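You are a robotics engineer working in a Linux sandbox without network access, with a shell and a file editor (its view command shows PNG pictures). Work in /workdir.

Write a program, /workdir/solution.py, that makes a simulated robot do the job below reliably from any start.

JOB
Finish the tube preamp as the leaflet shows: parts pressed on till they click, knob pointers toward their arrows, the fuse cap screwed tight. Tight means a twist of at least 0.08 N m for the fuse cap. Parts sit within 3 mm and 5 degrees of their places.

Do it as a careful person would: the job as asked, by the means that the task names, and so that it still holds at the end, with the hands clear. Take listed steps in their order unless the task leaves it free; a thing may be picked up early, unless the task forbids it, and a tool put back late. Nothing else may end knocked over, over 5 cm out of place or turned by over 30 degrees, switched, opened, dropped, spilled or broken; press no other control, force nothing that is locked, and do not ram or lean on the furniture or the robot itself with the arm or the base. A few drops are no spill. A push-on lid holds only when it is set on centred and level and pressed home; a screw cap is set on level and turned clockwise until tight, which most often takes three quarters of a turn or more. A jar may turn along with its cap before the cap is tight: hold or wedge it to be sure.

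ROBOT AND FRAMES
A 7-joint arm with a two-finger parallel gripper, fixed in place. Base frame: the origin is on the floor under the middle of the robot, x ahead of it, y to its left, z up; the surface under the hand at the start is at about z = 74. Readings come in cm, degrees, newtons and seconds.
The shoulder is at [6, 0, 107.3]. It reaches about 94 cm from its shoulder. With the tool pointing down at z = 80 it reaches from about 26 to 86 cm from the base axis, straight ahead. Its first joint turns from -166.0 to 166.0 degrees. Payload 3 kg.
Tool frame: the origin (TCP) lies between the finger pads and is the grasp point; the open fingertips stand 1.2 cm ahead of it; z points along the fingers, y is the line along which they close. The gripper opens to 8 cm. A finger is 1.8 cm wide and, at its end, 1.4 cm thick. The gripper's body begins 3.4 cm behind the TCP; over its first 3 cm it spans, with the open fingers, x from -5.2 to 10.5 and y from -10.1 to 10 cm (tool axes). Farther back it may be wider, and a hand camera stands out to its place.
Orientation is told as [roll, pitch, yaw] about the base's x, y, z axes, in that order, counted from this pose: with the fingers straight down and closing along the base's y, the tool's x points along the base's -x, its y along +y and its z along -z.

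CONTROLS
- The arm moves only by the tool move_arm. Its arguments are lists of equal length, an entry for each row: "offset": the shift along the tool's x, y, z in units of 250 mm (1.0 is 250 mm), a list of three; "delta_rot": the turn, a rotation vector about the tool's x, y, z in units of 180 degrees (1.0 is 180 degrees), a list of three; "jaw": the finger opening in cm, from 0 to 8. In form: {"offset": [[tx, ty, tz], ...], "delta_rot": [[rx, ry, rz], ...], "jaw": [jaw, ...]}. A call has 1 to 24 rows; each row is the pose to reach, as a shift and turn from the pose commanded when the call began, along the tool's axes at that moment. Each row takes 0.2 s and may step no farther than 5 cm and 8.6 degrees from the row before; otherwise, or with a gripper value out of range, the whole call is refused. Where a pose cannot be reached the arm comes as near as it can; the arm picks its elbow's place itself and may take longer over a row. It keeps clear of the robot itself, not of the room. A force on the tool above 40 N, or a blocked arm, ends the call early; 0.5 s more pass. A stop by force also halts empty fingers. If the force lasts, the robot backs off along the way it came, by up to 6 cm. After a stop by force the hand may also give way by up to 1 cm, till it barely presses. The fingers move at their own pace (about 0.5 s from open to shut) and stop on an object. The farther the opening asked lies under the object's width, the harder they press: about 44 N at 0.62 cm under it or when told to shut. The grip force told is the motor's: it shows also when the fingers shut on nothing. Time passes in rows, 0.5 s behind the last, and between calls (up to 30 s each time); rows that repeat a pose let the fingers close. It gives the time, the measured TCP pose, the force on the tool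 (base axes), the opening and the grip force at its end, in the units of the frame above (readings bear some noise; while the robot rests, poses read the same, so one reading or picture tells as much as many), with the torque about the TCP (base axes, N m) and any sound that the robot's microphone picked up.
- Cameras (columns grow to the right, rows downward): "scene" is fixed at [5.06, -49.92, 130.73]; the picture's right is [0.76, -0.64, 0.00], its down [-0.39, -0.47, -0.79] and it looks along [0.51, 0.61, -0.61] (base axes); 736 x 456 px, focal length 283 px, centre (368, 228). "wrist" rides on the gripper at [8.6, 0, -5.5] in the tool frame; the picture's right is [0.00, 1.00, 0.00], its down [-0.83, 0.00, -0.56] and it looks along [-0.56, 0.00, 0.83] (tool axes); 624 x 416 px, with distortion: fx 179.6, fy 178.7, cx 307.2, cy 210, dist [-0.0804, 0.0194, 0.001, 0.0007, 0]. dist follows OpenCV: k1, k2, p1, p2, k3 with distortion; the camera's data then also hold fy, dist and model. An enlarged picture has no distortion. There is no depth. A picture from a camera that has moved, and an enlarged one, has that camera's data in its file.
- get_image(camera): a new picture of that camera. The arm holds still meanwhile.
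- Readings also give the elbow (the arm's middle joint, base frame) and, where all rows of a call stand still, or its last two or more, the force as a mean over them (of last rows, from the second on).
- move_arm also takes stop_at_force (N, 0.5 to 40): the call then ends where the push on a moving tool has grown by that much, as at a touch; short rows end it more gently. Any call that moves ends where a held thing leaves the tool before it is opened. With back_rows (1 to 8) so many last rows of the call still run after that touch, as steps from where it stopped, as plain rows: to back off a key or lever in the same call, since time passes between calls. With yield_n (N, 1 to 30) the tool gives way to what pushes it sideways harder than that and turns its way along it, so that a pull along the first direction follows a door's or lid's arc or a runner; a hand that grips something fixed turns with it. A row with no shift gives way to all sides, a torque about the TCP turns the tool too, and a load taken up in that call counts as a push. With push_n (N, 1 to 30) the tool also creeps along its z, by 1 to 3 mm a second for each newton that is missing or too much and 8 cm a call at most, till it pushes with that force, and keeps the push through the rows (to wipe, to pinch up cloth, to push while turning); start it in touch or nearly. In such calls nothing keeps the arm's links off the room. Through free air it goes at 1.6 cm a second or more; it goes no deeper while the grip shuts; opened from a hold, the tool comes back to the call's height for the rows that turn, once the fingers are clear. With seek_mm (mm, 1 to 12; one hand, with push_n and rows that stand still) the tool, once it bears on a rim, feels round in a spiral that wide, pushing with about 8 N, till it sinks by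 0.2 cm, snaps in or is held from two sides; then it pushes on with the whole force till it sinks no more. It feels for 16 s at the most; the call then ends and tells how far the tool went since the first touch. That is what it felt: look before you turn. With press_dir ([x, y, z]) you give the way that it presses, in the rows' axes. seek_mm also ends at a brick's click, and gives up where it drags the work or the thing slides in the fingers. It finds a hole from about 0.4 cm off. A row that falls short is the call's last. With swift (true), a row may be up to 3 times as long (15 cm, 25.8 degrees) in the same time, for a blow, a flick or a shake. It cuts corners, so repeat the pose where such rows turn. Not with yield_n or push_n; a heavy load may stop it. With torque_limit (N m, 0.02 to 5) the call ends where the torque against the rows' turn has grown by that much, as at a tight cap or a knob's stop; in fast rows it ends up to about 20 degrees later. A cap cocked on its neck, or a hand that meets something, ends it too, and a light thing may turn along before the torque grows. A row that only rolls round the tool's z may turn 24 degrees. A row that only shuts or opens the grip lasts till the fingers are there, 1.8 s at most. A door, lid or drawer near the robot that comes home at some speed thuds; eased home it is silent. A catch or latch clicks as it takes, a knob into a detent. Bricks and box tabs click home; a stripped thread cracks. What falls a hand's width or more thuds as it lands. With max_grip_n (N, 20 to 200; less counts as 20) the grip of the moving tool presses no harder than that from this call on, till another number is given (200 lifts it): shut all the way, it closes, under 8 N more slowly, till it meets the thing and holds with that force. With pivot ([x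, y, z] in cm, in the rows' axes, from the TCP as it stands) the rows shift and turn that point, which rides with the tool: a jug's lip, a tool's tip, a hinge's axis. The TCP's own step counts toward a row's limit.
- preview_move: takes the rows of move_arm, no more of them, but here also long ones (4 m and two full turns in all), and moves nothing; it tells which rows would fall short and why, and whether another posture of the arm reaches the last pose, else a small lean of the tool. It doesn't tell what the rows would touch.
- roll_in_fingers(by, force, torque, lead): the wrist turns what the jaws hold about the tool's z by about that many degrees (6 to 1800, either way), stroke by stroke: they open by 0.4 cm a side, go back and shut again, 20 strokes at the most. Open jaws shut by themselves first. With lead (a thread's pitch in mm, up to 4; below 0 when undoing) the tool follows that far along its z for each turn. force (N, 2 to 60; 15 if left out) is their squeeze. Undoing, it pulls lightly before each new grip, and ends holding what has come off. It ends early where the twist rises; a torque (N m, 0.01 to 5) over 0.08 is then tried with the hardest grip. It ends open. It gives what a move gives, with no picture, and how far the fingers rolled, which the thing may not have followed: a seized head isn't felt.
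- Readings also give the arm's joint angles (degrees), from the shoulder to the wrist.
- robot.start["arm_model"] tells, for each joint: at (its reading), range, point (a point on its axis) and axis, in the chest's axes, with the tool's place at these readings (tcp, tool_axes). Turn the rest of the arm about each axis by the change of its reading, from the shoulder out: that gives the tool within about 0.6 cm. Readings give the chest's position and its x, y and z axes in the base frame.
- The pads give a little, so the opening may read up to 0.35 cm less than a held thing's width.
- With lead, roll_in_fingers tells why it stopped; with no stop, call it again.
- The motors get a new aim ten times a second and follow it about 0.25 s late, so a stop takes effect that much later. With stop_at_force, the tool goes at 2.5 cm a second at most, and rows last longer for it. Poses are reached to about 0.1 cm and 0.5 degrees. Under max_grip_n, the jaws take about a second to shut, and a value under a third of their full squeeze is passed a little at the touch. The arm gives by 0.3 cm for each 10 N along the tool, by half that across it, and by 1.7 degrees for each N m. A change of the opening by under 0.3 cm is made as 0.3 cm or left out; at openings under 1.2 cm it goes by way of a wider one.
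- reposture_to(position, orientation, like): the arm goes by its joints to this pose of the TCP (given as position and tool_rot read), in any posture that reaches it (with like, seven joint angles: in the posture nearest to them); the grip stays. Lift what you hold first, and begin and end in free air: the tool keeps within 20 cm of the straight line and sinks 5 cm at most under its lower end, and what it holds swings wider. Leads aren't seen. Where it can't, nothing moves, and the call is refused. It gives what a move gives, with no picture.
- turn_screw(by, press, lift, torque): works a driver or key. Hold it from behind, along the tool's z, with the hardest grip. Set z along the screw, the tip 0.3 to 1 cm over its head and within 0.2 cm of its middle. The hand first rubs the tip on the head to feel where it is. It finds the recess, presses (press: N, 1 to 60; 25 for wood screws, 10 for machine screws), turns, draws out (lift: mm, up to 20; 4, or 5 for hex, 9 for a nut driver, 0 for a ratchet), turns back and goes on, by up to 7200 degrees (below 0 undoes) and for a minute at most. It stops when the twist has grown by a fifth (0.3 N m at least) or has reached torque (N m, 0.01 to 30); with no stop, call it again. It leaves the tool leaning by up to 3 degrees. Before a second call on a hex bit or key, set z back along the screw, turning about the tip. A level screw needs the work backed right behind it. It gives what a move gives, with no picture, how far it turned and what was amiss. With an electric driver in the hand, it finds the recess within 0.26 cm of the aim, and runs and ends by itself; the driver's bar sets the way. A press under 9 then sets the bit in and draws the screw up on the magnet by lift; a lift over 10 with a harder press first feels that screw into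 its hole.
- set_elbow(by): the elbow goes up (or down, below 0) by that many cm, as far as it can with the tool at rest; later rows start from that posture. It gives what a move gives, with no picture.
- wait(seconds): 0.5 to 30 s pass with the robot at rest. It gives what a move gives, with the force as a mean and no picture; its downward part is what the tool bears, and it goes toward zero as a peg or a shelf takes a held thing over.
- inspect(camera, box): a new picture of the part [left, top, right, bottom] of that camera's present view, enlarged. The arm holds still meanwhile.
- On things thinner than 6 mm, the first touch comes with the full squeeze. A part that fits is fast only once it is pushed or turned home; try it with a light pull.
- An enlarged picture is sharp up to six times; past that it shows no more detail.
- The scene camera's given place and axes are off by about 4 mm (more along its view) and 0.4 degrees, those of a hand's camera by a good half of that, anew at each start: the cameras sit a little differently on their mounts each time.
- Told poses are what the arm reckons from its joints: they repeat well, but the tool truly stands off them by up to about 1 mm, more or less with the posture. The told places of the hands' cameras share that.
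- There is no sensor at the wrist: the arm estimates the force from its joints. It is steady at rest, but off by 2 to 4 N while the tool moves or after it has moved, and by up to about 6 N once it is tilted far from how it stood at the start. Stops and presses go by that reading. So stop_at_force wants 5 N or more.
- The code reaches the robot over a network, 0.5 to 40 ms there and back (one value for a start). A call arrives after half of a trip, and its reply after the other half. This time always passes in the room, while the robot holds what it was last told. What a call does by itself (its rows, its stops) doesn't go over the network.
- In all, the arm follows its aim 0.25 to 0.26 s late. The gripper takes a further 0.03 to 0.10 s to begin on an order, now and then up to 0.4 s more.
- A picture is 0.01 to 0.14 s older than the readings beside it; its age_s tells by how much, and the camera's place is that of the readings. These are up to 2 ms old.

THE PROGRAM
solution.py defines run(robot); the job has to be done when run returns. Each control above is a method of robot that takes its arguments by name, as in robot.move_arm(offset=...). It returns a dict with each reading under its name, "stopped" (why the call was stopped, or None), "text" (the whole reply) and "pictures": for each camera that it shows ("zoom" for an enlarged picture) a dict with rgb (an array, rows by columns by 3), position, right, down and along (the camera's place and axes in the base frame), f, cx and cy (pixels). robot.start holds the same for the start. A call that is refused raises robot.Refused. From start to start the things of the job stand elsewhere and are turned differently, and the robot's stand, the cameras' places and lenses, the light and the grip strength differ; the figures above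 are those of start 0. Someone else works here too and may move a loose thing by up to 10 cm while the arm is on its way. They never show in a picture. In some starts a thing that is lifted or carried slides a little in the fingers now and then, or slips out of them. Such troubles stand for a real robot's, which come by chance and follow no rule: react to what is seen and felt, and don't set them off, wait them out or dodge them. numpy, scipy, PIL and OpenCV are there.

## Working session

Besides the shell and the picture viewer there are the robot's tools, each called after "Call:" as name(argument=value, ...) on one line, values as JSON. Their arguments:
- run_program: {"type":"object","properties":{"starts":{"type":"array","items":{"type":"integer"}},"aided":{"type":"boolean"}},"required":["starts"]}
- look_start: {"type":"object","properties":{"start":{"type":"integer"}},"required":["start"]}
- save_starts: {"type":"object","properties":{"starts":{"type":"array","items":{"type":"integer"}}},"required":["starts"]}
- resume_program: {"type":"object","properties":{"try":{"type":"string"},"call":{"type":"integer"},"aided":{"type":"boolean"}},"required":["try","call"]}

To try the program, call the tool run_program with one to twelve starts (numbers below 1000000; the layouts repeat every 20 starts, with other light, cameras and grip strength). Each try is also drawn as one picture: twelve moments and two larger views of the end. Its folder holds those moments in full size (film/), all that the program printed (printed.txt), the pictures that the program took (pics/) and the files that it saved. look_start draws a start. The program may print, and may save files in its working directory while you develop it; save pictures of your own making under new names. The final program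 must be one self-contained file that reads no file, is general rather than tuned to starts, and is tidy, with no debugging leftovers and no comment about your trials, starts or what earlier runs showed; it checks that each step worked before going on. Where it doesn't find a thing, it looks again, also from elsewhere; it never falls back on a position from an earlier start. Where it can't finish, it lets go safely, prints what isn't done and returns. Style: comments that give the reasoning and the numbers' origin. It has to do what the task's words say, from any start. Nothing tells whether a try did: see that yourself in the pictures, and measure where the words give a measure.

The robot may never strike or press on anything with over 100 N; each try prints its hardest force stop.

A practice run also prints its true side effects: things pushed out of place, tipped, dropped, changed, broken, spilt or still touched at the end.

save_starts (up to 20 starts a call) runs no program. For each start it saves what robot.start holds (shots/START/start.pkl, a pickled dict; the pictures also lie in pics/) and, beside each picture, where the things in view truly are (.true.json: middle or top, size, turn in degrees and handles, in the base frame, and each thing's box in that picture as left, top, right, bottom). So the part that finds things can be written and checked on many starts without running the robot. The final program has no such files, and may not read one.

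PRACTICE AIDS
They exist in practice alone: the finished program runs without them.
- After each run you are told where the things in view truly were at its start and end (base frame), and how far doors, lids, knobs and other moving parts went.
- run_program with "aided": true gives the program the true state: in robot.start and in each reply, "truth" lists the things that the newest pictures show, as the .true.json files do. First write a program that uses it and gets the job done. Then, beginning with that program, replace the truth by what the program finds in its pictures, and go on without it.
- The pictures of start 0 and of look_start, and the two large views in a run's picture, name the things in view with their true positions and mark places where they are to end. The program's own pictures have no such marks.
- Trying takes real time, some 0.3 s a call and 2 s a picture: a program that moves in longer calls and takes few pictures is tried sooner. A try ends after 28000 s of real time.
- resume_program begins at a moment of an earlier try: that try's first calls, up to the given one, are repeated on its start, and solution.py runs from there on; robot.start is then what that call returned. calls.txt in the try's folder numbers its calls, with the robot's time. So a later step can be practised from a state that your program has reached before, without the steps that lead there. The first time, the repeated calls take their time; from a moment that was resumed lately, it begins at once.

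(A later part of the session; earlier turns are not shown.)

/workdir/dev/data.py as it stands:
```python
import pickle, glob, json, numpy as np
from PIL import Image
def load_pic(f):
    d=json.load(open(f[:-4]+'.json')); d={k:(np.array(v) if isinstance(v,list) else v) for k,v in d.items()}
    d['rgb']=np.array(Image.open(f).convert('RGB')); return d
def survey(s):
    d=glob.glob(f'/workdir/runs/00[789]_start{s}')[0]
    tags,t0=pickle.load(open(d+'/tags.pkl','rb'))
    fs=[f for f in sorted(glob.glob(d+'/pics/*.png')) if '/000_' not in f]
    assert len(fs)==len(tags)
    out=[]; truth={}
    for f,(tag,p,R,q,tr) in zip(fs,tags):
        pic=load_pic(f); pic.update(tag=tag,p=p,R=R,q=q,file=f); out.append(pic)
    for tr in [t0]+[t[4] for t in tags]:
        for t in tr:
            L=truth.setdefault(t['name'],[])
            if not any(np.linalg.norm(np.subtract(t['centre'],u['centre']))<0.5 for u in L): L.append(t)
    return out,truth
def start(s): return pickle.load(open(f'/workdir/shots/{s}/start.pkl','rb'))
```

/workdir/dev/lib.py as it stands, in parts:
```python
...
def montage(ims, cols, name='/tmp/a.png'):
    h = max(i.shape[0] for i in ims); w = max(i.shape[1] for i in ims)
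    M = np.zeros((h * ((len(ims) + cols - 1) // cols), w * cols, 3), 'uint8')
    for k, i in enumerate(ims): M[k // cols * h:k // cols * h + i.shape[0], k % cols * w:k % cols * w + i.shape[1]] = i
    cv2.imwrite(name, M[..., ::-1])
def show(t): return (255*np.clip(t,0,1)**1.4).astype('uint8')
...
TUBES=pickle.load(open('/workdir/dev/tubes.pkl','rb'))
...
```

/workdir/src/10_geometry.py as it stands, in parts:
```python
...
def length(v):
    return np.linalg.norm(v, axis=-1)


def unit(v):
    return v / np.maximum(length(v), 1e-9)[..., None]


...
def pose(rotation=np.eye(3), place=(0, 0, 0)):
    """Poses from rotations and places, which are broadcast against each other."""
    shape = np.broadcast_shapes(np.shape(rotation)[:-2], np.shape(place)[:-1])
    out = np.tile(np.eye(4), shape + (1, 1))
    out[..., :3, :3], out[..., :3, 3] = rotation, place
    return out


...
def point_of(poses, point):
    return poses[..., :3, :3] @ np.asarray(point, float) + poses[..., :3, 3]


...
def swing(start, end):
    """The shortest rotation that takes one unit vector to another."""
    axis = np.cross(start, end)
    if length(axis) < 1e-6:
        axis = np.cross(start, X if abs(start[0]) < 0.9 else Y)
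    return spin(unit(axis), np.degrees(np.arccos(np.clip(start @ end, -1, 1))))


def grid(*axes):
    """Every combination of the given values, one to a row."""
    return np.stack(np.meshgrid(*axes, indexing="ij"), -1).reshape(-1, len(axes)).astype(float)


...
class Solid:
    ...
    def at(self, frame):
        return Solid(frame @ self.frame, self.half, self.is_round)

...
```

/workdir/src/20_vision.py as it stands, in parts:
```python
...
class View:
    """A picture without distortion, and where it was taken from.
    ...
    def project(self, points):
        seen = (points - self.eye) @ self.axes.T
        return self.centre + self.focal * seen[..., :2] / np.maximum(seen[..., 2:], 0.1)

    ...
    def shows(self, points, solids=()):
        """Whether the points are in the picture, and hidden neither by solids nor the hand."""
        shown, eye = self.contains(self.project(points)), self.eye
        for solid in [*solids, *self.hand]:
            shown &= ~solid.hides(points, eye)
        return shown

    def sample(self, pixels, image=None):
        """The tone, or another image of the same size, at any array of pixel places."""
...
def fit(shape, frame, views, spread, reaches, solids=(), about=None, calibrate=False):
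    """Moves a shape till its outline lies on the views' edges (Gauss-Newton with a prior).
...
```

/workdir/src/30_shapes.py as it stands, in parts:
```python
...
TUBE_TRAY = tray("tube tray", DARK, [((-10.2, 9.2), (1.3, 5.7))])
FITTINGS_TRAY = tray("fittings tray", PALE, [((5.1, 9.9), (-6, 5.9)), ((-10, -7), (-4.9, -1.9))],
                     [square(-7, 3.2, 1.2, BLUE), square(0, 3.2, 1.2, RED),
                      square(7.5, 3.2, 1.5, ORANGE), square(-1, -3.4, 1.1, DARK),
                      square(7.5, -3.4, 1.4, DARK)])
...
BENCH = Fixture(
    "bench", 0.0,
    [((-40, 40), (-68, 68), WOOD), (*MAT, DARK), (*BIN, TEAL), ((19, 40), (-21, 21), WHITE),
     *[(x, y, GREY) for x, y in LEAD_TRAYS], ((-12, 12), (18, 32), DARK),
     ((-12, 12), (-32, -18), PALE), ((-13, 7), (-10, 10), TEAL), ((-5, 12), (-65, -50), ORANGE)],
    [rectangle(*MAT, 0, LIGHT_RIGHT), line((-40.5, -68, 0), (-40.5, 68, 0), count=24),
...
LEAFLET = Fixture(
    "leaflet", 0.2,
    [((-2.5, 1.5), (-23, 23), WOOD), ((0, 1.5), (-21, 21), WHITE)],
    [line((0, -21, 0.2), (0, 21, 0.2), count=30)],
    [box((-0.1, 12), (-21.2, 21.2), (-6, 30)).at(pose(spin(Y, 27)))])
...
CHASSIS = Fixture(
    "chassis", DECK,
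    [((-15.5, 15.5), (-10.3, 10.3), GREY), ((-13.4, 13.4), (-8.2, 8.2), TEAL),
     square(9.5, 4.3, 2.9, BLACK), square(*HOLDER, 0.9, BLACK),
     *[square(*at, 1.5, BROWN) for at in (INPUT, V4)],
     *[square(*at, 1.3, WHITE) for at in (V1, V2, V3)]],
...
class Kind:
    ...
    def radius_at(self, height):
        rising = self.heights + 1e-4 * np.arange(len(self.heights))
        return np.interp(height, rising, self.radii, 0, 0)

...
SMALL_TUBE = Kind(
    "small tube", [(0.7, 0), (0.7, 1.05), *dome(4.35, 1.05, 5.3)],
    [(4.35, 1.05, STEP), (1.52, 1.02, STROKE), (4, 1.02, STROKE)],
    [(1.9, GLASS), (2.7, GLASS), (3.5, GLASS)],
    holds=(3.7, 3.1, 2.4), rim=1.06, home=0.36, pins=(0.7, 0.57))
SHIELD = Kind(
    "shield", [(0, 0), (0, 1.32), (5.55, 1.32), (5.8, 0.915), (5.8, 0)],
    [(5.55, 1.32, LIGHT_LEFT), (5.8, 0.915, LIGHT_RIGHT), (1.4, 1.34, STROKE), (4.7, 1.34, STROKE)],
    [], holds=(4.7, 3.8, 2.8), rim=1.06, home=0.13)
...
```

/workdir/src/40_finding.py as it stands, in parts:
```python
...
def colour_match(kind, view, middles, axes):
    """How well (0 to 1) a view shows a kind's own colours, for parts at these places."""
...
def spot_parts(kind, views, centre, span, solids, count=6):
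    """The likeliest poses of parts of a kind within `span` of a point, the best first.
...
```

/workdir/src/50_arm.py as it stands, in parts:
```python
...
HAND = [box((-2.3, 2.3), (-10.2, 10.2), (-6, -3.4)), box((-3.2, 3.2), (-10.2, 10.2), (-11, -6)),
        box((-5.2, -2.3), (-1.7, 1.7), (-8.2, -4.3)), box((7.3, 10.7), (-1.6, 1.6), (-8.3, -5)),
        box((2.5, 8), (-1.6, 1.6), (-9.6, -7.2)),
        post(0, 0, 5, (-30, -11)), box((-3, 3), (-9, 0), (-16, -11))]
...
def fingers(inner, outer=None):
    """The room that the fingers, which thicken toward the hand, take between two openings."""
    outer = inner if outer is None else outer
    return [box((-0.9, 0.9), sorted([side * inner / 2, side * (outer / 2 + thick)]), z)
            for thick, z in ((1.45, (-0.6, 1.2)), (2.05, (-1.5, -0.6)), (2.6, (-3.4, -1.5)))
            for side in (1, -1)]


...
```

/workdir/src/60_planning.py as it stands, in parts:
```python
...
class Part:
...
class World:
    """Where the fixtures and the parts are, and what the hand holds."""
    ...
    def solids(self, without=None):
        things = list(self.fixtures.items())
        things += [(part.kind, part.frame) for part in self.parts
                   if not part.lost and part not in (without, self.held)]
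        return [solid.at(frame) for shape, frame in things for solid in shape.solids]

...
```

Call:
run_program(starts=[23,24,26,29,30,31,32,33,35,36,37,38], aided=true)

```text
start 23: the program ran to its end; ended at 136 s after 108 calls; force stops 0; side effects: none; picture: runs/021_start23/film.png
truly, at the start (base frame, cm): preamp chassis middle [55.7, 9.7, 78.9], turned -95.0 degrees; small tube middle [72.5, 28.9, 75.5], turned 170.0 degrees; small tube middle [63.5, 36.5, 77.8], turned -90.0 degrees; small tube middle [76.4, 23.2, 75.1], turned -101.0 degrees; tube shield middle [56.5, 29.8, 77.2], turned -90.0 degrees; tube shield middle [63.5, 29.8, 77.2], turned -90.0 degrees; tube shield middle [70.3, 29.8, 77.2], turned -89.0 degrees; large tube middle [71.6, -19.9, 78.9], turned -92.0 degrees; plug-in transformer middle [71.8, -13.3, 77.9], turned -92.0 degrees; gain knob middle [64.3, -13.1, 75.5], turned -92.0 degrees; level knob middle [57.3, -12.9, 75.5], turned -92.0 degrees; fuse cap middle [63.1, -19.6, 76.1], turned -92.0 degrees; fittings tray middle [64.2, -16.3, 74.9], turned -92.0 degrees
truly, at the end (base frame, cm): preamp chassis middle [55.7, 9.7, 78.9], turned -95.0 degrees; small tube middle [72.5, 28.9, 75.5], turned 170.0 degrees; small tube middle [63.5, 36.5, 77.8], turned -90.0 degrees; small tube middle [76.4, 23.2, 75.1], turned -101.0 degrees; tube shield middle [56.5, 29.8, 77.2], turned -90.0 degrees; tube shield middle [63.5, 29.8, 77.2], turned -90.0 degrees; tube shield middle [70.3, 29.8, 77.2], turned -89.0 degrees; large tube middle [71.6, -19.9, 78.9], turned -92.0 degrees; plug-in transformer middle [71.8, -13.3, 77.9], turned -92.0 degrees; gain knob middle [64.3, -13.1, 75.5], turned -92.0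 degrees; level knob middle [57.3, -12.9, 75.5], turned -92.0 degrees; fuse cap middle [63.1, -19.6, 76.1], turned -92.0 degrees; yellow plug middle [83.7, 35.0, 75.1], turned -90.0 degrees; yellow plug middle [83.7, 39.0, 75.1], turned -90.0 degrees; red plug middle [83.7, 43.0, 75.1], turned -90.0 degrees; tube tray middle [64.0, 33.0, 74.9], turned -90.0 degrees

start 24: the program ran to its end; ended at 153 s after 110 calls; force stops 0; side effects: none; picture: runs/021_start24/film.png
truly, at the start (base frame, cm): preamp chassis middle [55.0, 43.3, 78.9], turned 58.0 degrees; small tube middle [44.7, 47.1, 75.1], turned -22.0 degrees; small tube middle [40.3, 76.7, 75.0], turned 51.0 degrees; small tube middle [49.7, 61.7, 75.1], turned -50.0 degrees; tube shield middle [33.0, 54.0, 77.2], turned -45.0 degrees; tube shield middle [38.0, 58.9, 77.2], turned -45.0 degrees; tube shield middle [42.9, 63.9, 77.2], turned -45.0 degrees; large tube middle [78.7, 30.1, 78.9], turned -42.0 degrees; plug-in transformer middle [73.8, 34.6, 77.9], turned -42.0 degrees; gain knob middle [68.8, 29.0, 75.5], turned -42.0 degrees; level knob middle [64.1, 23.8, 75.5], turned -42.0 degrees; fuse cap middle [73.0, 23.8, 76.1], turned -42.0 degrees
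truly, at the end (base frame, cm): preamp chassis middle [55.0, 43.3, 78.9], turned 58.0 degrees; small tube middle [44.7, 47.1, 75.1], turned -22.0 degrees; small tube middle [40.3, 76.7, 75.0], turned 51.0 degrees; small tube middle [49.7, 61.7, 75.1], turned -50.0 degrees; tube shield middle [33.0, 54.0, 77.2], turned -45.0 degrees; tube shield middle [38.0, 58.9, 77.2], turned -45.0 degrees; tube shield middle [42.9, 63.9, 77.2], turned -45.0 degrees; large tube middle [78.7, 30.1, 78.9], turned -42.0 degrees; plug-in transformer middle [73.8, 34.6, 77.9], turned -42.0 degrees; yellow plug middle [48.5, 76.8, 75.1], turned -45.0 degrees; yellow plug middle [45.7, 79.7, 75.1], turned -45.0 degrees; red plug middle [42.9, 82.5, 75.1], turned -45.0 degrees; yellow patch lead middle [54.0, 85.1, 74.8]; narrow lead tray middle [49.5, 86.3, 74.4], turned -45.0 degrees; red plug middle [40.1, 85.3, 75.1], turned -45.0 degrees; red patch lead middle [48.4, 90.8, 74.8]

start 26: the program ran to its end; ended at 135 s after 107 calls; force stops 0; side effects: none; picture: runs/021_start26/film.png
truly, at the start (base frame, cm): preamp chassis middle [66.0, -5.2, 78.9], turned -160.0 degrees; small tube middle [57.8, 21.5, 75.5], turned 0.0 degrees; small tube middle [78.7, 12.7, 75.8], turned -166.0 degrees; small tube middle [79.4, 25.1, 76.1], turned 71.0 degrees; tube shield middle [61.5, 14.8, 77.2], turned -90.0 degrees; tube shield middle [68.5, 14.8, 77.2], turned -90.0 degrees; tube shield middle [75.5, 14.8, 77.2], turned -90.0 degrees; large tube middle [76.1, -33.8, 78.9], turned -84.0 degrees; plug-in transformer middle [75.4, -27.2, 77.9], turned -84.0 degrees; gain knob middle [67.9, -28.0, 75.5], turned -84.0 degrees; level knob middle [61.0,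 -28.7, 75.5], turned -84.0 degrees; fuse cap middle [67.6, -34.6, 76.1], turned -84.0 degrees; fittings tray middle [68.3, -31.1, 74.9], turned -84.0 degrees
truly, at the end (base frame, cm): preamp chassis middle [66.0, -5.2, 78.9], turned -160.0 degrees; small tube middle [57.8, 21.5, 75.5], turned 0.0 degrees; small tube middle [78.7, 12.7, 75.8], turned -166.0 degrees; small tube middle [79.4, 25.1, 76.1], turned 71.0 degrees; tube shield middle [61.5, 14.8, 77.2], turned -90.0 degrees; tube shield middle [68.5, 14.8, 77.2], turned -90.0 degrees; tube shield middle [75.5, 14.8, 77.2], turned -90.0 degrees; plug-in transformer middle [75.4, -27.2, 77.9], turned -84.0 degrees; gain knob middle [67.9, -28.0, 75.5], turned -84.0 degrees; level knob middle [61.0, -28.7, 75.5], turned -84.0 degrees; fuse cap middle [67.6, -34.6, 76.1], turned -84.0 degrees; fittings tray middle [68.3, -31.1, 74.9], turned -84.0 degrees; tube tray middle [69.0, 18.0, 74.9], turned -90.0 degrees; preamp leaflet middle [97.4, -5.9, 87.3], turned -92.0 degrees; yellow plug middle [88.7, 20.0, 75.1], turned -90.0 degrees; yellow plug middle [88.7, 24.0, 75.1], turned -90.0 degrees

start 29: the program ran to its end; ended at 126 s after 107 calls; force stops 0; side effects: none; picture: runs/021_start29/film.png
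truly, at the start (base frame, cm): preamp chassis middle [56.8, 7.3, 78.9], turned -21.0 degrees; small tube middle [54.7, 39.5, 75.9], turned -90.0 degrees; small tube middle [58.1, 46.8, 75.1], turned -80.0 degrees; small tube middle [73.8, 39.1, 75.9], turned -117.0 degrees; tube shield middle [56.5, 29.8, 77.2], turned -90.0 degrees; tube shield middle [63.5, 29.8, 77.2], turned -90.0 degrees; tube shield middle [70.5, 29.8, 77.2], turned -90.0 degrees; large tube middle [70.9, -20.5, 78.9], turned -92.0 degrees; plug-in transformer middle [71.1, -13.9, 77.9], turned -92.0 degrees; gain knob middle [63.6, -13.7, 75.5], turned -92.0 degrees; level knob middle [56.6, -13.5, 75.5], turned -92.0 degrees; fuse cap middle [62.4, -20.3, 76.1], turned -92.0 degrees; fittings tray middle [63.5, -16.9, 74.9], turned -92.0 degrees
truly, at the end (base frame, cm): preamp chassis middle [56.8, 7.3, 78.9], turned -21.0 degrees; small tube middle [54.7, 39.5, 75.9], turned -90.0 degrees; small tube middle [58.1, 46.8, 75.1], turned -80.0 degrees; small tube middle [73.8, 39.1, 75.9], turned -117.0 degrees; tube shield middle [56.5, 29.8, 77.2], turned -90.0 degrees; tube shield middle [63.5, 29.8, 77.2], turned -90.0 degrees; tube shield middle [70.5, 29.8, 77.2], turned -90.0 degrees; large tube middle [70.9, -20.5, 78.9], turned -92.0 degrees; plug-in transformer middle [71.1, -13.9, 77.9], turned -92.0 degrees; gain knob middle [63.6, -13.7, 75.5], turned -92.0 degrees; level knob middle [56.6, -13.5, 75.5], turned -92.0 degrees; fuse cap middle [62.4, -20.3, 76.1], turned -92.0 degrees; yellow plug middle [83.7, 39.0, 75.1], turned -90.0 degrees; red plug middle [83.7, 43.0, 75.1], turned -90.0 degrees; yellow plug middle [83.7, 35.0, 75.1], turned -90.0 degrees; red plug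 middle [83.7, 47.0, 75.1], turned -90.0 degrees

start 30: the program ran to its end; ended at 127 s after 106 calls; force stops 0; side effects: none; picture: runs/021_start30/film.png
truly, at the start (base frame, cm): preamp chassis middle [61.6, 17.8, 78.9], turned 114.0 degrees; small tube middle [57.5, 49.0, 76.1], turned -59.0 degrees; small tube middle [79.5, 47.1, 75.5], turned 170.0 degrees; small tube middle [50.7, 42.1, 75.1], turned -41.0 degrees; tube shield middle [61.5, 39.8, 77.2], turned -90.0 degrees; tube shield middle [68.5, 39.8, 77.2], turned -90.0 degrees; tube shield middle [75.5, 39.8, 77.2], turned -90.0 degrees; large tube middle [76.5, -10.4, 78.9], turned -90.0 degrees; plug-in transformer middle [76.5, -3.8, 77.9], turned -90.0 degrees; gain knob middle [69.0, -3.8, 75.5], turned -90.0 degrees; level knob middle [62.0, -3.8, 75.5], turned -90.0 degrees; fuse cap middle [68.0, -10.4, 76.1], turned -90.0 degrees; tube tray middle [69.0, 43.0, 74.9], turned -90.0 degrees
truly, at the end (base frame, cm): preamp chassis middle [61.6, 17.8, 78.9], turned 114.0 degrees; small tube middle [79.5, 47.1, 75.5], turned 170.0 degrees; tube shield middle [61.5, 39.8, 77.2], turned -90.0 degrees; tube shield middle [68.5, 39.8, 77.2], turned -90.0 degrees; tube shield middle [75.5, 39.8, 77.2], turned -90.0 degrees; large tube middle [76.5, -10.4, 78.9], turned -90.0 degrees; plug-in transformer middle [76.5, -3.8, 77.9], turned -90.0 degrees; gain knob middle [69.0, -3.8, 75.5], turned -90.0 degrees; level knob middle [62.0, -3.8, 75.5], turned -90.0 degrees; fuse cap middle [68.0, -10.4, 76.1], turned -90.0 degrees; yellow plug middle [88.7, 45.0, 75.1], turned -90.0 degrees; yellow plug middle [88.7, 49.0, 75.1], turned -90.0 degrees; red plug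 middle [88.7, 53.0, 75.1], turned -90.0 degrees; red plug middle [88.7, 57.0, 75.1], turned -90.0 degrees; tube tray middle [69.0, 43.0, 74.9], turned -90.0 degrees; narrow lead tray middle [96.0, 51.0, 74.4], turned -90.0 degrees

start 31: the program ran to its end; ended at 130 s after 104 calls; force stops 0; side effects: none; picture: runs/021_start31/film.png
truly, at the start (base frame, cm): preamp chassis middle [70.4, 2.4, 78.9], turned 23.0 degrees; small tube middle [77.4, 21.5, 76.0], turned 87.0 degrees; small tube middle [85.3, 33.7, 76.0], turned -110.0 degrees; small tube middle [72.8, 18.9, 75.6], turned -31.0 degrees; tube shield middle [66.5, 24.8, 77.2], turned -90.0 degrees; tube shield middle [73.5, 24.8, 77.2], turned -90.0 degrees; tube shield middle [80.5, 24.8, 77.2], turned -90.0 degrees; large tube middle [81.4, -25.0, 78.9], turned -93.0 degrees; plug-in transformer middle [81.8, -18.4, 77.9], turned -93.0 degrees; gain knob middle [74.3, -18.0, 75.5], turned -93.0 degrees; level knob middle [67.3, -17.6, 75.5], turned -93.0 degrees; fuse cap middle [73.0, -24.5, 76.1], turned -93.0 degrees
truly, at the end (base frame, cm): preamp chassis middle [70.4, 2.4, 78.9], turned 23.0 degrees; small tube middle [77.4, 21.5, 76.0], turned 87.0 degrees; small tube middle [85.3, 33.7, 76.0], turned -110.0 degrees; small tube middle [72.8, 18.9, 75.6], turned -31.0 degrees; tube shield middle [66.5, 24.8, 77.2], turned -90.0 degrees; tube shield middle [73.5, 24.8, 77.2], turned -90.0 degrees; tube shield middle [80.5, 24.8, 77.2], turned -90.0 degrees; level knob middle [67.3, -17.6, 75.5], turned -93.0 degrees; yellow plug middle [93.7, 30.0, 75.1], turned -90.0 degrees; yellow plug middle [93.7, 34.0, 75.1], turned -90.0 degrees; red plug middle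 [93.7, 38.0, 75.1], turned -90.0 degrees; red plug middle [93.7, 42.0, 75.1], turned -90.0 degrees; narrow lead tray middle [101.0, 36.0, 74.4], turned -90.0 degrees; yellow patch lead middle [103.4, 32.0, 74.8]; tube tray middle [74.0, 28.0, 74.9], turned -90.0 degrees; red patch lead middle [103.4, 40.0, 74.8]

start 32: the program ran to its end; ended at 140 s after 106 calls; force stops 0; side effects: none; picture: runs/021_start32/film.png
truly, at the start (base frame, cm): preamp chassis middle [34.0, 48.3, 78.9], turned 26.0 degrees; small tube middle [19.3, 62.9, 75.8], turned 65.0 degrees; small tube middle [19.3, 81.0, 75.1], turned 124.0 degrees; small tube middle [32.3, 80.4, 75.5], turned -138.0 degrees; tube shield middle [22.4, 64.6, 77.2], turned -45.0 degrees; tube shield middle [27.4, 69.5, 77.2], turned -45.0 degrees; tube shield middle [32.3, 74.5, 77.2], turned -45.0 degrees; large tube middle [68.5, 39.7, 78.9], turned -45.0 degrees; plug-in transformer middle [63.9, 44.3, 77.9], turned -45.0 degrees; gain knob middle [58.5, 39.0, 75.5], turned -45.0 degrees; level knob middle [53.6, 34.1, 75.5], turned -45.0 degrees; fuse cap middle [62.5, 33.7, 76.1], turned -45.0 degrees
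truly, at the end (base frame, cm): preamp chassis middle [34.0, 48.3, 78.9], turned 26.0 degrees; small tube middle [19.3, 62.9, 75.8], turned 65.0 degrees; small tube middle [19.3, 81.0, 75.1], turned 124.0 degrees; small tube middle [32.3, 80.4, 75.5], turned -138.0 degrees; tube shield middle [22.4, 64.6, 77.2], turned -45.0 degrees; tube shield middle [27.4, 69.5, 77.2], turned -45.0 degrees; tube shield middle [32.3, 74.5, 77.2], turned -45.0 degrees; large tube middle [68.5, 39.7, 78.9], turned -45.0 degrees; plug-in transformer middle [63.9, 44.3, 77.9], turned -45.0 degrees; gain knob middle [58.5, 39.0, 75.5], turned -45.0 degrees; fuse cap middle [62.5, 33.7, 76.1], turned -45.0 degrees; tube tray middle [25.5, 72.1, 74.9], turned -45.0 degrees; yellow plug middle [37.9, 87.4, 75.1], turned -45.0 degrees; yellow plug middle [35.1, 90.3, 75.1], turned -45.0 degrees

start 33: the program ran to its end; ended at 134 s after 107 calls; force stops 0; side effects: none; picture: runs/021_start33/film.png
truly, at the start (base frame, cm): preamp chassis middle [71.0, 2.8, 78.9], turned -102.0 degrees; small tube middle [75.1, 41.8, 75.1], turned 130.0 degrees; small tube middle [64.0, 19.7, 75.8], turned -114.0 degrees; small tube middle [76.9, 23.0, 75.5], turned 122.0 degrees; tube shield middle [61.5, 24.8, 77.2], turned -90.0 degrees; tube shield middle [68.5, 24.8, 77.2], turned -90.0 degrees; tube shield middle [75.4, 24.9, 77.2], turned -90.0 degrees; large tube middle [76.5, -25.4, 78.9], turned -90.0 degrees; plug-in transformer middle [76.5, -18.8, 77.9], turned -90.0 degrees; gain knob middle [69.0, -18.8, 75.5], turned -90.0 degrees; level knob middle [62.0, -18.8, 75.5], turned -90.0 degrees; fuse cap middle [68.0, -25.4, 76.1], turned -90.0 degrees
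truly, at the end (base frame, cm): preamp chassis middle [71.0, 2.8, 78.9], turned -102.0 degrees; small tube middle [75.1, 41.8, 75.1], turned 130.0 degrees; small tube middle [64.0, 19.7, 75.8], turned -114.0 degrees; small tube middle [76.9, 23.0, 75.5], turned 122.0 degrees; tube shield middle [61.5, 24.8, 77.2], turned -90.0 degrees; tube shield middle [68.5, 24.8, 77.2], turned -90.0 degrees; tube shield middle [75.4, 24.9, 77.2], turned -90.0 degrees; large tube middle [76.5, -25.4, 78.9], turned -90.0 degrees; plug-in transformer middle [76.5, -18.8, 77.9], turned -90.0 degrees; yellow plug middle [88.7, 30.0, 75.1], turned -90.0 degrees; yellow plug middle [88.7, 34.0, 75.1], turned -90.0 degrees; red plug middle [88.7, 38.0, 75.1], turned -90.0 degrees; narrow lead tray middle [96.0, 36.0, 74.4], turned -90.0 degrees; red plug middle [88.7, 42.0, 75.1], turned -90.0 degrees; yellow patch lead middle [98.4, 32.0, 74.8]; red patch lead middle [98.4, 39.9, 74.8]

start 35: the program ran to its end; ended at 118 s after 93 calls; force stops 0; side effects: none; picture: runs/021_start35/film.png
truly, at the start (base frame, cm): preamp chassis middle [77.3, 13.8, 78.9], turned -178.0 degrees; small tube middle [79.5, 24.1, 75.0], turned 67.0 degrees; small tube middle [78.8, 27.2, 75.0], turned -72.0 degrees; small tube middle [67.2, 23.3, 75.0], turned -104.0 degrees; tube shield middle [71.5, 34.8, 77.2], turned -90.0 degrees; tube shield middle [78.5, 34.8, 77.2], turned -90.0 degrees; tube shield middle [85.5, 34.8, 77.2], turned -90.0 degrees; large tube middle [85.9, -13.8, 78.9], turned -85.0 degrees; plug-in transformer middle [85.2, -7.2, 77.9], turned -85.0 degrees; gain knob middle [77.8, -7.9, 75.5], turned -85.0 degrees; level knob middle [70.8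, -8.6, 75.5], turned -85.0 degrees; fuse cap middle [77.4, -14.6, 76.1], turned -85.0 degrees
truly, at the end (base frame, cm): preamp chassis middle [77.3, 13.8, 78.9], turned -178.0 degrees; small tube middle [79.5, 24.1, 75.0], turned 67.0 degrees; small tube middle [78.8, 27.2, 75.0], turned -72.0 degrees; small tube middle [67.2, 23.3, 75.0], turned -104.0 degrees; tube shield middle [71.5, 34.8, 77.2], turned -90.0 degrees; tube shield middle [78.5, 34.8, 77.2], turned -90.0 degrees; tube shield middle [85.5, 34.8, 77.2], turned -90.0 degrees; large tube middle [85.9, -13.8, 78.9], turned -85.0 degrees; gain knob middle [77.8, -7.9, 75.5], turned -85.0 degrees; level knob middle [70.8, -8.6, 75.5], turned -85.0 degrees; fuse cap middle [77.4, -14.6, 76.1], turned -85.0 degrees; tube tray middle [79.0, 38.0, 74.9], turned -90.0 degrees; yellow plug middle [98.7, 40.0, 75.1], turned -90.0 degrees; yellow plug middle [98.7, 44.0, 75.1], turned -90.0 degrees; red plug middle [98.7, 48.0, 75.1], turned -90.0 degrees; red plug middle [98.7, 52.0, 75.1], turned -90.0 degrees
SHORT None [  13.    63.6   15.7   26.5  -14.    88.8 -150.6] [  17.19   57.93   -0.3    36.      0.26   84.4  -151.15]
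the camera cannot be brought to look there

start 36: the program ran to its end; ended at 141 s after 110 calls; force stops 0; side effects: none; picture: runs/021_start36/film.png
truly, at the start (base frame, cm): preamp chassis middle [64.2, 3.4, 78.9], turned 92.0 degrees; small tube middle [53.0, 32.5, 75.5], turned 0.0 degrees; small tube middle [74.0, 33.9, 75.9], turned -148.0 degrees; small tube middle [74.4, 25.5, 75.8], turned 116.0 degrees; tube shield middle [56.5, 24.8, 77.2], turned -90.0 degrees; tube shield middle [63.5, 24.8, 77.2], turned -90.0 degrees; tube shield middle [70.5, 24.8, 77.2], turned -90.0 degrees; large tube middle [71.5, -25.4, 78.9], turned -90.0 degrees; plug-in transformer middle [71.5, -18.8, 77.9], turned -90.0 degrees; gain knob middle [64.0, -18.8, 75.5], turned -90.0 degrees; level knob middle [57.0, -18.8, 75.5], turned -90.0 degrees; fuse cap middle [63.0, -25.4, 76.1], turned -90.0 degrees; fittings tray middle [64.0, -22.0, 74.9], turned -90.0 degrees
truly, at the end (base frame, cm): preamp chassis middle [64.2, 3.4, 78.9], turned 92.0 degrees; fuse middle [55.5, -25.4, 76.1], turned -90.0 degrees; small tube middle [53.0, 32.5, 75.5], turned 0.0 degrees; small tube middle [74.0, 33.9, 75.9], turned -148.0 degrees; small tube middle [74.4, 25.5, 75.8], turned 116.0 degrees; tube shield middle [56.5, 24.8, 77.2], turned -90.0 degrees; tube shield middle [63.5, 24.8, 77.2], turned -90.0 degrees; tube shield middle [70.5, 24.8, 77.2], turned -90.0 degrees; large tube middle [71.5, -25.4, 78.9], turned -90.0 degrees; plug-in transformer middle [71.5, -18.8, 77.9], turned -90.0 degrees; gain knob middle [64.0, -18.8, 75.5], turned -90.0 degrees; level knob middle [57.0, -18.8, 75.5], turned -90.0 degrees; fuse cap middle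 [63.0, -25.4, 76.1], turned -90.0 degrees; yellow plug middle [83.7, 30.0, 75.1], turned -90.0 degrees; yellow plug middle [83.7, 34.0, 75.1], turned -90.0 degrees; red plug middle [83.7, 38.0, 75.1], turned -90.0 degrees

start 37: the program ran to its end; ended at 140 s after 107 calls; force stops 0; side effects: none; picture: runs/021_start37/film.png
truly, at the start (base frame, cm): preamp chassis middle [57.9, 11.4, 78.9], turned 93.0 degrees; small tube middle [64.4, 26.4, 75.0], turned 91.0 degrees; small tube middle [48.5, 44.0, 75.1], turned 161.0 degrees; small tube middle [57.6, 32.5, 75.5], turned 94.0 degrees; tube shield middle [56.5, 34.8, 77.2], turned -90.0 degrees; tube shield middle [63.5, 34.8, 77.2], turned -90.0 degrees; tube shield middle [70.5, 34.8, 77.2], turned -90.0 degrees; large tube middle [71.5, -15.4, 78.9], turned -90.0 degrees; plug-in transformer middle [71.5, -8.8, 77.9], turned -90.0 degrees; gain knob middle [64.0, -8.8, 75.5], turned -90.0 degrees; level knob middle [57.0, -8.8, 75.5], turned -90.0 degrees; fuse cap middle [63.0, -15.4, 76.1], turned -90.0 degrees; fittings tray middle [64.0, -12.0, 74.9], turned -90.0 degrees
truly, at the end (base frame, cm): preamp chassis middle [57.9, 11.4, 78.9], turned 93.0 degrees; small tube middle [64.4, 26.4, 75.0], turned 91.0 degrees; small tube middle [48.5, 44.0, 75.1], turned 161.0 degrees; small tube middle [57.6, 32.5, 75.5], turned 94.0 degrees; tube shield middle [56.5, 34.8, 77.2], turned -90.0 degrees; tube shield middle [63.5, 34.8, 77.2], turned -90.0 degrees; tube shield middle [70.5, 34.8, 77.2], turned -90.0 degrees; large tube middle [71.5, -15.4, 78.9], turned -90.0 degrees; plug-in transformer middle [71.5, -8.8, 77.9], turned -90.0 degrees; gain knob middle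 [64.0, -8.8, 75.5], turned -90.0 degrees; level knob middle [57.0, -8.8, 75.5], turned -90.0 degrees; fuse cap middle [63.0, -15.4, 76.1], turned -90.0 degrees; yellow plug middle [83.7, 40.0, 75.1], turned -90.0 degrees; yellow plug middle [83.7, 44.0, 75.1], turned -90.0 degrees; red plug middle [83.7, 48.0, 75.1], turned -90.0 degrees; red plug middle [83.7, 52.0, 75.1], turned -90.0 degrees

start 38: the program ran to its end; ended at 140 s after 108 calls; force stops 0; side effects: none; picture: runs/021_start38/film.png
truly, at the start (base frame, cm): preamp chassis middle [41.0, 44.4, 78.9], turned -151.0 degrees; small tube middle [18.2, 67.1, 75.9], turned -45.0 degrees; small tube middle [34.8, 77.5, 75.5], turned -155.0 degrees; small tube middle [31.2, 70.8, 75.5], turned 120.0 degrees; tube shield middle [26.0, 61.0, 77.2], turned -45.0 degrees; tube shield middle [30.9, 66.0, 77.2], turned -45.0 degrees; tube shield middle [35.9, 70.9, 77.2], turned -45.0 degrees; large tube middle [70.7, 35.5, 78.9], turned -44.0 degrees; plug-in transformer middle [65.9, 40.1, 77.9], turned -44.0 degrees; gain knob middle [60.7, 34.7, 75.5], turned -44.0 degrees; level knob middle [55.8, 29.7, 75.5], turned -44.0 degrees; fuse cap middle [64.7, 29.4, 76.1], turned -44.0 degrees
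truly, at the end (base frame, cm): preamp chassis middle [41.0, 44.4, 78.9], turned -151.0 degrees; small tube middle [18.2, 67.1, 75.9], turned -45.0 degrees; small tube middle [34.8, 77.5, 75.5], turned -155.0 degrees; small tube middle [31.2, 70.8, 75.5], turned 120.0 degrees; tube shield middle [26.0, 61.0, 77.2], turned -45.0 degrees; tube shield middle [30.9, 66.0, 77.2], turned -45.0 degrees; tube shield middle [35.9, 70.9, 77.2], turned -45.0 degrees; large tube middle [70.7, 35.5, 78.9], turned -44.0 degrees; plug-in transformer middle [65.9, 40.1, 77.9], turned -44.0 degrees; gain knob middle [60.7, 34.7, 75.5], turned -44.0 degrees; level knob middle [55.8, 29.7, 75.5], turned -44.0 degrees; fuse cap middle [64.7, 29.4, 76.1], turned -44.0 degrees; tube tray middle [29.0, 68.6, 74.9], turned -45.0 degrees; preamp leaflet middle [66.2, 70.2, 87.3], turned -48.0 degrees; yellow plug middle [41.5, 83.9, 75.1], turned -45.0 degrees; yellow plug middle [38.6, 86.7, 75.1], turned -45.0 degrees
```

```bash
cd /workdir; cat >> dev/lib.py <<'E'
RUNS2={int(f.split('start')[1].split('/')[0]):f[:-11] for f in sorted(glob.glob('/workdir/runs/0[12]*/survey.pkl'))}
def survey2(s, tags=None):
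    d=RUNS2[s]; S=pickle.load(open(d+'/survey.pkl','rb'))
    fs=[f for f in sorted(glob.glob(d+'/pics/*.png')) if '/000_' not in f]; assert len(fs)==len(S['saved'])
    S['views']={}
    for f,(tag,tool,width,point) in zip(fs,S['saved']):
        if tags and not tag.startswith(tags): continue
        v=View(data.load_pic(f),S['mount'],[o.at(tool) for o in fingers(width)+HAND[:1]],S['light']); v.point=point; v.file=f
        S['views'].setdefault(tag,[]).append(v)
    w=S['world']=World()
    for fx in (BENCH,CHASSIS,TUBE_TRAY,FITTINGS_TRAY,LEAFLET): w.fixtures[fx]=S['fixtures'][fx.name]
    for x in (-7.5, -.5, 6.5): w.parts.append(Part(SHIELD, w.fixtures[TUBE_TRAY] @ pose(place=(x, -3.2, .5))))
    return S
E
cat > /tmp/t1.py <<'E'
exec(open('/workdir/dev/lib.py').read())
print(list(RUNS2))
K=SMALL_TUBE; ims=[]; GT={}
def rect(v,F):
    mid=point_of(F,K.middle); ax=F[:3,2]; sight=unit(v.eye-mid); ac=unit(np.cross(ax,sight)); fc=np.cross(ac,ax)
    g=grid(np.arange(-1.5,1.5,.04),np.arange(-.6,6.2,.04))
    P=F[:3,3]+g[:,1:]*ax+g[:,:1]*ac+np.sqrt(np.maximum(K.radius_at(g[:,1:])**2-g[:,:1]**2,0))*fc
    return show(v.sample(v.project(P)).reshape(75,-1,3)/v.light)
for s in RUNS2:
    S=survey2(s,('tube',)); sol=S['world'].solids()
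    for tag,V in S['views'].items():
        c=V[0].point; t=min([t for t in TUBES if t[0]==s%20],key=lambda t:length(t[1]-c))
        res=[]
        for sg in (1,-1):
          for dz in (-.5,0,.5):
            ax=sg*np.array(t[2]); F=pose(swing(Z,ax),c-ax*(2.65+dz))
            F,sh=fit(K,F,V,np.array([.5,.5,.5,10,10,10]),(.25,.2,.12,.08,.05,.04),sol); res.append((sh,sg,F))
        b=max(res,key=lambda r:r[0]); o=max(r[0] for r in res if r[1]!=b[1])
        F=b[2]; e=(point_of(F,K.middle)-c)
        print(s,tag,'%.2f %.2f'%(b[0],o),b[1],e@F[:3,:3], 'axis z %.2f'%F[2,2]); GT.setdefault(s,[]).append(F)
        ims+= [rect(v,F) for v in V]
pickle.dump(GT,open('/workdir/dev/gt2.pkl','wb'))
montage(ims,10)
E
python3 /tmp/t1.py
```

```text
[1, 25, 27, 28, 20, 22, 23, 24, 26, 29, 30, 31, 32, 33, 35, 36, 37, 38]
1 tube0 0.64 0.55 1 [ 0.03 -0.1   0.02] axis z 0.00
1 tube1 0.47 0.38 -1 [ 0.06  0.09 -0.06] axis z 0.01
1 tube2 0.51 0.45 -1 [-0.03  0.03 -0.01] axis z -0.02
25 tube0 0.57 0.48 1 [ 0.04  0.01 -0.  ] axis z -0.01
25 tube1 0.55 0.47 1 [ 0.06  0.06 -0.04] axis z 0.02
25 tube2 0.64 0.50 1 [ 0.02 -0.06  0.02] axis z 0.01
27 tube0 0.64 0.53 1 [-0.03 -0.02  0.08] axis z 1.00
27 tube1 0.61 0.51 1 [0.02 0.04 0.08] axis z -0.26
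27 tube2 0.64 0.52 -1 [ 0.1  -0.04 -0.11] axis z -0.01
28 tube0 0.61 0.49 1 [-0.01 -0.02 -0.05] axis z -0.01
28 tube1 0.47 0.35 1 [0.03 0.07 0.02] axis z 0.00
28 tube2 0.53 0.46 1 [-0.12 -0.04  0.02] axis z 0.02
20 tube0 0.63 0.52 1 [-0.01 -0.11  0.05] axis z -0.44
20 tube1 0.49 0.39 1 [-0.19 -0.14  0.03] axis z -0.00
20 tube2 0.63 0.54 1 [-0.03  0.05 -0.05] axis z -0.16
22 tube0 0.74 0.56 -1 [-0.08  0.05 -0.01] axis z 0.01
22 tube1 0.64 0.47 1 [-0.09  0.01  0.01] axis z 0.39
22 tube2 0.61 0.48 -1 [-0.02  0.02  0.02] axis z -0.01
23 tube0 0.66 0.58 1 [-0.08  0.02 -0.12] axis z 0.01
23 tube1 0.54 0.48 1 [-0.18  0.01  0.12] axis z 1.00
23 tube2 0.51 0.42 1 [-0.14  0.16  0.13] axis z 0.03
24 tube0 0.72 0.54 1 [-0.07 -0.04 -0.01] axis z -0.01
24 tube1 0.59 0.49 1 [-0.02 -0.05 -0.07] axis z -0.01
24 tube2 0.53 0.41 1 [-0.   0.1  0.1] axis z 0.01
26 tube0 0.62 0.44 1 [-0.01  0.02 -0.  ] axis z -0.01
26 tube1 0.67 0.53 1 [-0.01 -0.01 -0.04] axis z -0.14
26 tube2 0.56 0.44 -1 [-0.02 -0.04  0.04] axis z -0.01
29 tube0 0.55 0.43 1 [0.02 0.01 0.04] axis z -0.01
29 tube1 0.43 0.27 1 [0.09 0.02 0.09] axis z 0.01
29 tube2 0.54 0.46 1 [ 0.1  -0.03  0.11] axis z -0.16
30 tube0 0.69 0.53 1 [ 0.06 -0.18  0.05] axis z -0.04
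30 tube1 0.54 0.47 1 [ 0.09 -0.01 -0.07] axis z 0.02
30 tube2 0.69 0.48 1 [ 0.21 -0.02  0.04] axis z 0.00
31 tube0 0.63 0.48 1 [ 0.05 -0.04  0.03] axis z -0.24
31 tube1 0.59 0.54 1 [-0.18  0.17 -0.  ] axis z -0.23
31 tube2 0.62 0.53 1 [ 0.01 -0.1   0.01] axis z -0.32
32 tube0 0.72 0.57 1 [ 0.02  0.02 -0.06] axis z -0.16
32 tube1 0.49 0.32 -1 [-0.16 -0.01  0.09] axis z 0.01
32 tube2 0.69 0.52 1 [-0.09  0.04  0.05] axis z 0.00
33 tube0 0.46 0.36 1 [-0.19  0.01  0.16] axis z 0.00
33 tube1 0.48 0.40 1 [-0.17 -0.09  0.01] axis z -0.45
33 tube2 0.43 0.38 1 [-0.18  0.08  0.04] axis z -0.01
35 tube0 0.63 0.45 1 [ 0.02 -0.09  0.04] axis z -0.01
35 tube1 0.67 0.52 -1 [ 0.04 -0.04 -0.05] axis z 0.00
35 tube2 0.64 0.45 1 [-0.07 -0.06  0.02] axis z 0.01
36 tube0 0.68 0.51 1 [-0.14  0.04 -0.08] axis z -0.01
36 tube1 0.67 0.59 1 [-0.1  -0.03 -0.09] axis z -0.17
36 tube2 0.60 0.49 1 [-0.03  0.06 -0.08] axis z 0.14
37 tube0 0.64 0.47 1 [ 0.01 -0.01  0.  ] axis z 0.02
37 tube1 0.54 0.42 -1 [-0.05 -0.08 -0.02] axis z -0.00
37 tube2 0.61 0.52 1 [-0.07  0.02  0.04] axis z -0.02
38 tube0 0.51 0.37 1 [-0.06 -0.04  0.06] axis z 0.01
38 tube1 0.63 0.47 -1 [-0.07 -0.03  0.09] axis z 0.01
38 tube2 0.60 0.45 1 [-0.01  0.04  0.01] axis z -0.02
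```

View /tmp/a.png

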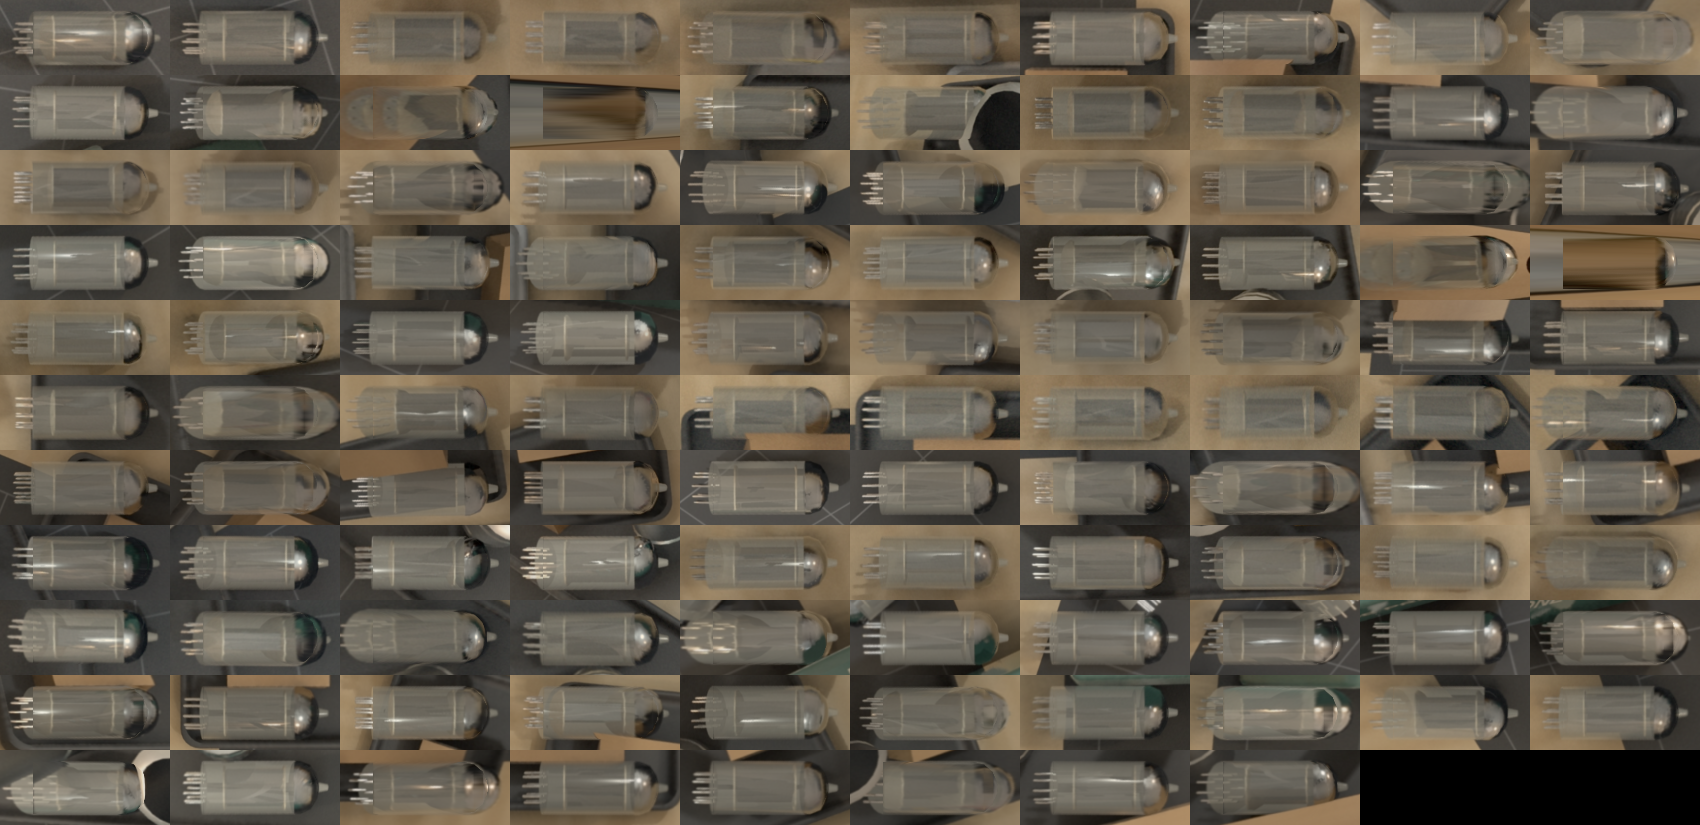

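```bash
cd /workdir; cat > /tmp/t2.py <<'E'
exec(open('/workdir/dev/lib.py').read())
import multiprocessing as mp
cv2.setNumThreads(1)
K=SMALL_TUBE; GT=pickle.load(open('/workdir/dev/gt2.pkl','rb'))
def job(s):
    S=survey2(s,('scan',)); w=S['world']; sol=w.solids(); V=S['views']['scan']; t=time.time()
    found=spot_parts(K,V,w.fixtures[TUBE_TRAY][:3,3],26,sol,12); t1=time.time()-t
    out=[]
    for F,sc in found:
        m=point_of(F,K.middle); d=[length(point_of(G,K.middle)-m) for G in GT[s]]; k=int(np.argmin(d))
        Vs=[v for v in V if v.shows(m[None]+Z,sol)[0]]
        F2,sh=fit(K,F,Vs,np.array([.5,.5,.5,10,10,10]),(.25,.15,.1,.07),sol) if Vs else (F,0)
        col=np.mean([colour_match(K,v,point_of(F2,K.middle)[None],F2[None,:3,2])[0] for v in Vs] or [0])
        out.append((sc,sh,col,d[k],F[:3,2]@GT[s][k][:3,2],F2,len(Vs)))
    return s,out,t1
with mp.Pool(2) as p: R=p.map(job,list(RUNS2))
pickle.dump(R,open('/tmp/spot.pkl','wb'))
for s,out,t1 in R:
    print(s,'%.0fs'%t1,' '.join(('[%.2f %.2f %.2f d%.1f a%.1f]'%o[:5] if o[3]<1.5 else '%.2f'%o[0]) for o in out[:8]), '| false max share %.2f, share*col %.2f'%(max(o[1] for o in out if o[3]>2.5),max(o[1]*o[2] for o in out if o[3]>2.5)))
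E
OMP_NUM_THREADS=1 python3 /tmp/t2.py
```

```text
1 20s [0.40 0.62 0.95 d0.1 a1.0] 0.29 0.27 [0.25 0.46 0.95 d0.1 a1.0] 0.23 0.23 0.23 0.22 | false max share 0.39, share*col 0.27
25 20s [0.38 0.42 0.95 d0.6 a0.9] [0.35 0.41 0.96 d0.1 a-0.9] 0.32 0.30 0.29 0.26 0.26 0.26 | false max share 0.30, share*col 0.29
27 20s [0.35 0.52 0.68 d0.1 a1.0] 0.34 0.30 0.29 0.29 [0.28 0.49 0.97 d0.1 a1.0] [0.28 0.35 0.91 d1.2 a0.9] 0.26 | false max share 0.38, share*col 0.33
28 21s [0.33 0.50 0.98 d0.2 a1.0] [0.33 0.49 0.99 d0.5 a0.9] 0.30 [0.30 0.42 0.97 d0.2 a1.0] 0.27 0.25 0.25 0.25 | false max share 0.43, share*col 0.38
20 19s [0.43 0.71 0.93 d0.0 a1.0] 0.35 0.34 0.32 [0.32 0.53 0.88 d0.1 a1.0] 0.29 0.29 [0.27 0.42 0.93 d0.9 a1.0] | false max share 0.30, share*col 0.27
22 21s [0.39 0.62 0.99 d0.3 a-1.0] 0.37 [0.35 0.57 0.97 d0.2 a1.0] 0.32 0.29 0.28 0.27 [0.27 0.35 0.98 d0.3 a-0.9] | false max share 0.42, share*col 0.40
23 21s [0.36 0.51 0.60 d0.3 a1.0] 0.35 [0.34 0.36 0.96 d1.3 a0.1] [0.33 0.57 0.97 d0.6 a-1.0] 0.28 0.26 0.24 0.24 | false max share 0.30, share*col 0.26
24 21s [0.42 0.72 0.97 d0.0 a1.0] 0.35 0.31 [0.30 0.44 0.98 d0.2 a1.0] 0.29 [0.29 0.41 0.90 d0.5 a0.9] 0.26 0.25 | false max share 0.37, share*col 0.36
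26 19s [0.30 0.36 0.89 d1.4 a0.2] 0.28 0.27 0.26 0.25 [0.25 0.42 0.95 d0.2 a0.9] 0.25 0.23 | false max share 0.45, share*col 0.34
29 21s 0.35 0.30 0.29 0.29 0.28 0.27 0.26 0.26 | false max share 0.35, share*col 0.33
30 20s [0.40 0.64 0.96 d0.2 a1.0] [0.38 0.57 0.96 d0.4 a-1.0] 0.38 [0.33 0.63 0.97 d0.1 a1.0] 0.27 0.27 0.27 0.26 | false max share 0.34, share*col 0.32
31 20s [0.51 0.72 0.94 d0.1 a1.0] [0.38 0.54 0.98 d0.2 a1.0] 0.36 0.34 [0.30 0.56 0.91 d0.2 a1.0] 0.27 0.26 0.25 | false max share 0.32, share*col 0.31
32 18s [0.44 0.69 0.97 d0.1 a1.0] 0.33 [0.33 0.35 0.94 d0.3 a0.9] [0.27 0.54 0.96 d0.1 a1.0] 0.24 0.24 0.23 0.23 | false max share 0.31, share*col 0.24
33 19s [0.51 0.66 0.95 d0.2 a1.0] 0.36 [0.32 0.44 0.94 d1.4 a0.1] 0.31 [0.30 0.36 0.97 d0.2 a1.0] 0.30 0.29 0.26 | false max share 0.59, share*col 0.52
35 18s [0.39 0.49 0.98 d0.2 a0.9] [0.37 0.51 0.94 d0.4 a0.9] [0.36 0.64 0.99 d0.1 a1.0] 0.33 0.32 0.30 0.27 0.27 | false max share 0.30, share*col 0.25
36 19s [0.36 0.68 0.98 d0.2 a1.0] [0.34 0.52 0.96 d0.2 a-1.0] 0.31 0.30 0.28 0.28 0.27 [0.26 0.35 0.96 d0.1 a0.9] | false max share 0.38, share*col 0.33
37 18s [0.43 0.58 0.97 d0.3 a-1.0] [0.38 0.47 0.97 d0.8 a0.9] 0.35 0.31 [0.28 0.38 0.97 d0.6 a0.8] 0.25 0.25 0.25 | false max share 0.38, share*col 0.32
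38 17s [0.39 0.51 0.97 d0.3 a-1.0] 0.33 0.33 [0.32 0.42 0.98 d0.6 a1.0] 0.32 0.31 0.29 0.27 | false max share 0.39, share*col 0.33
```

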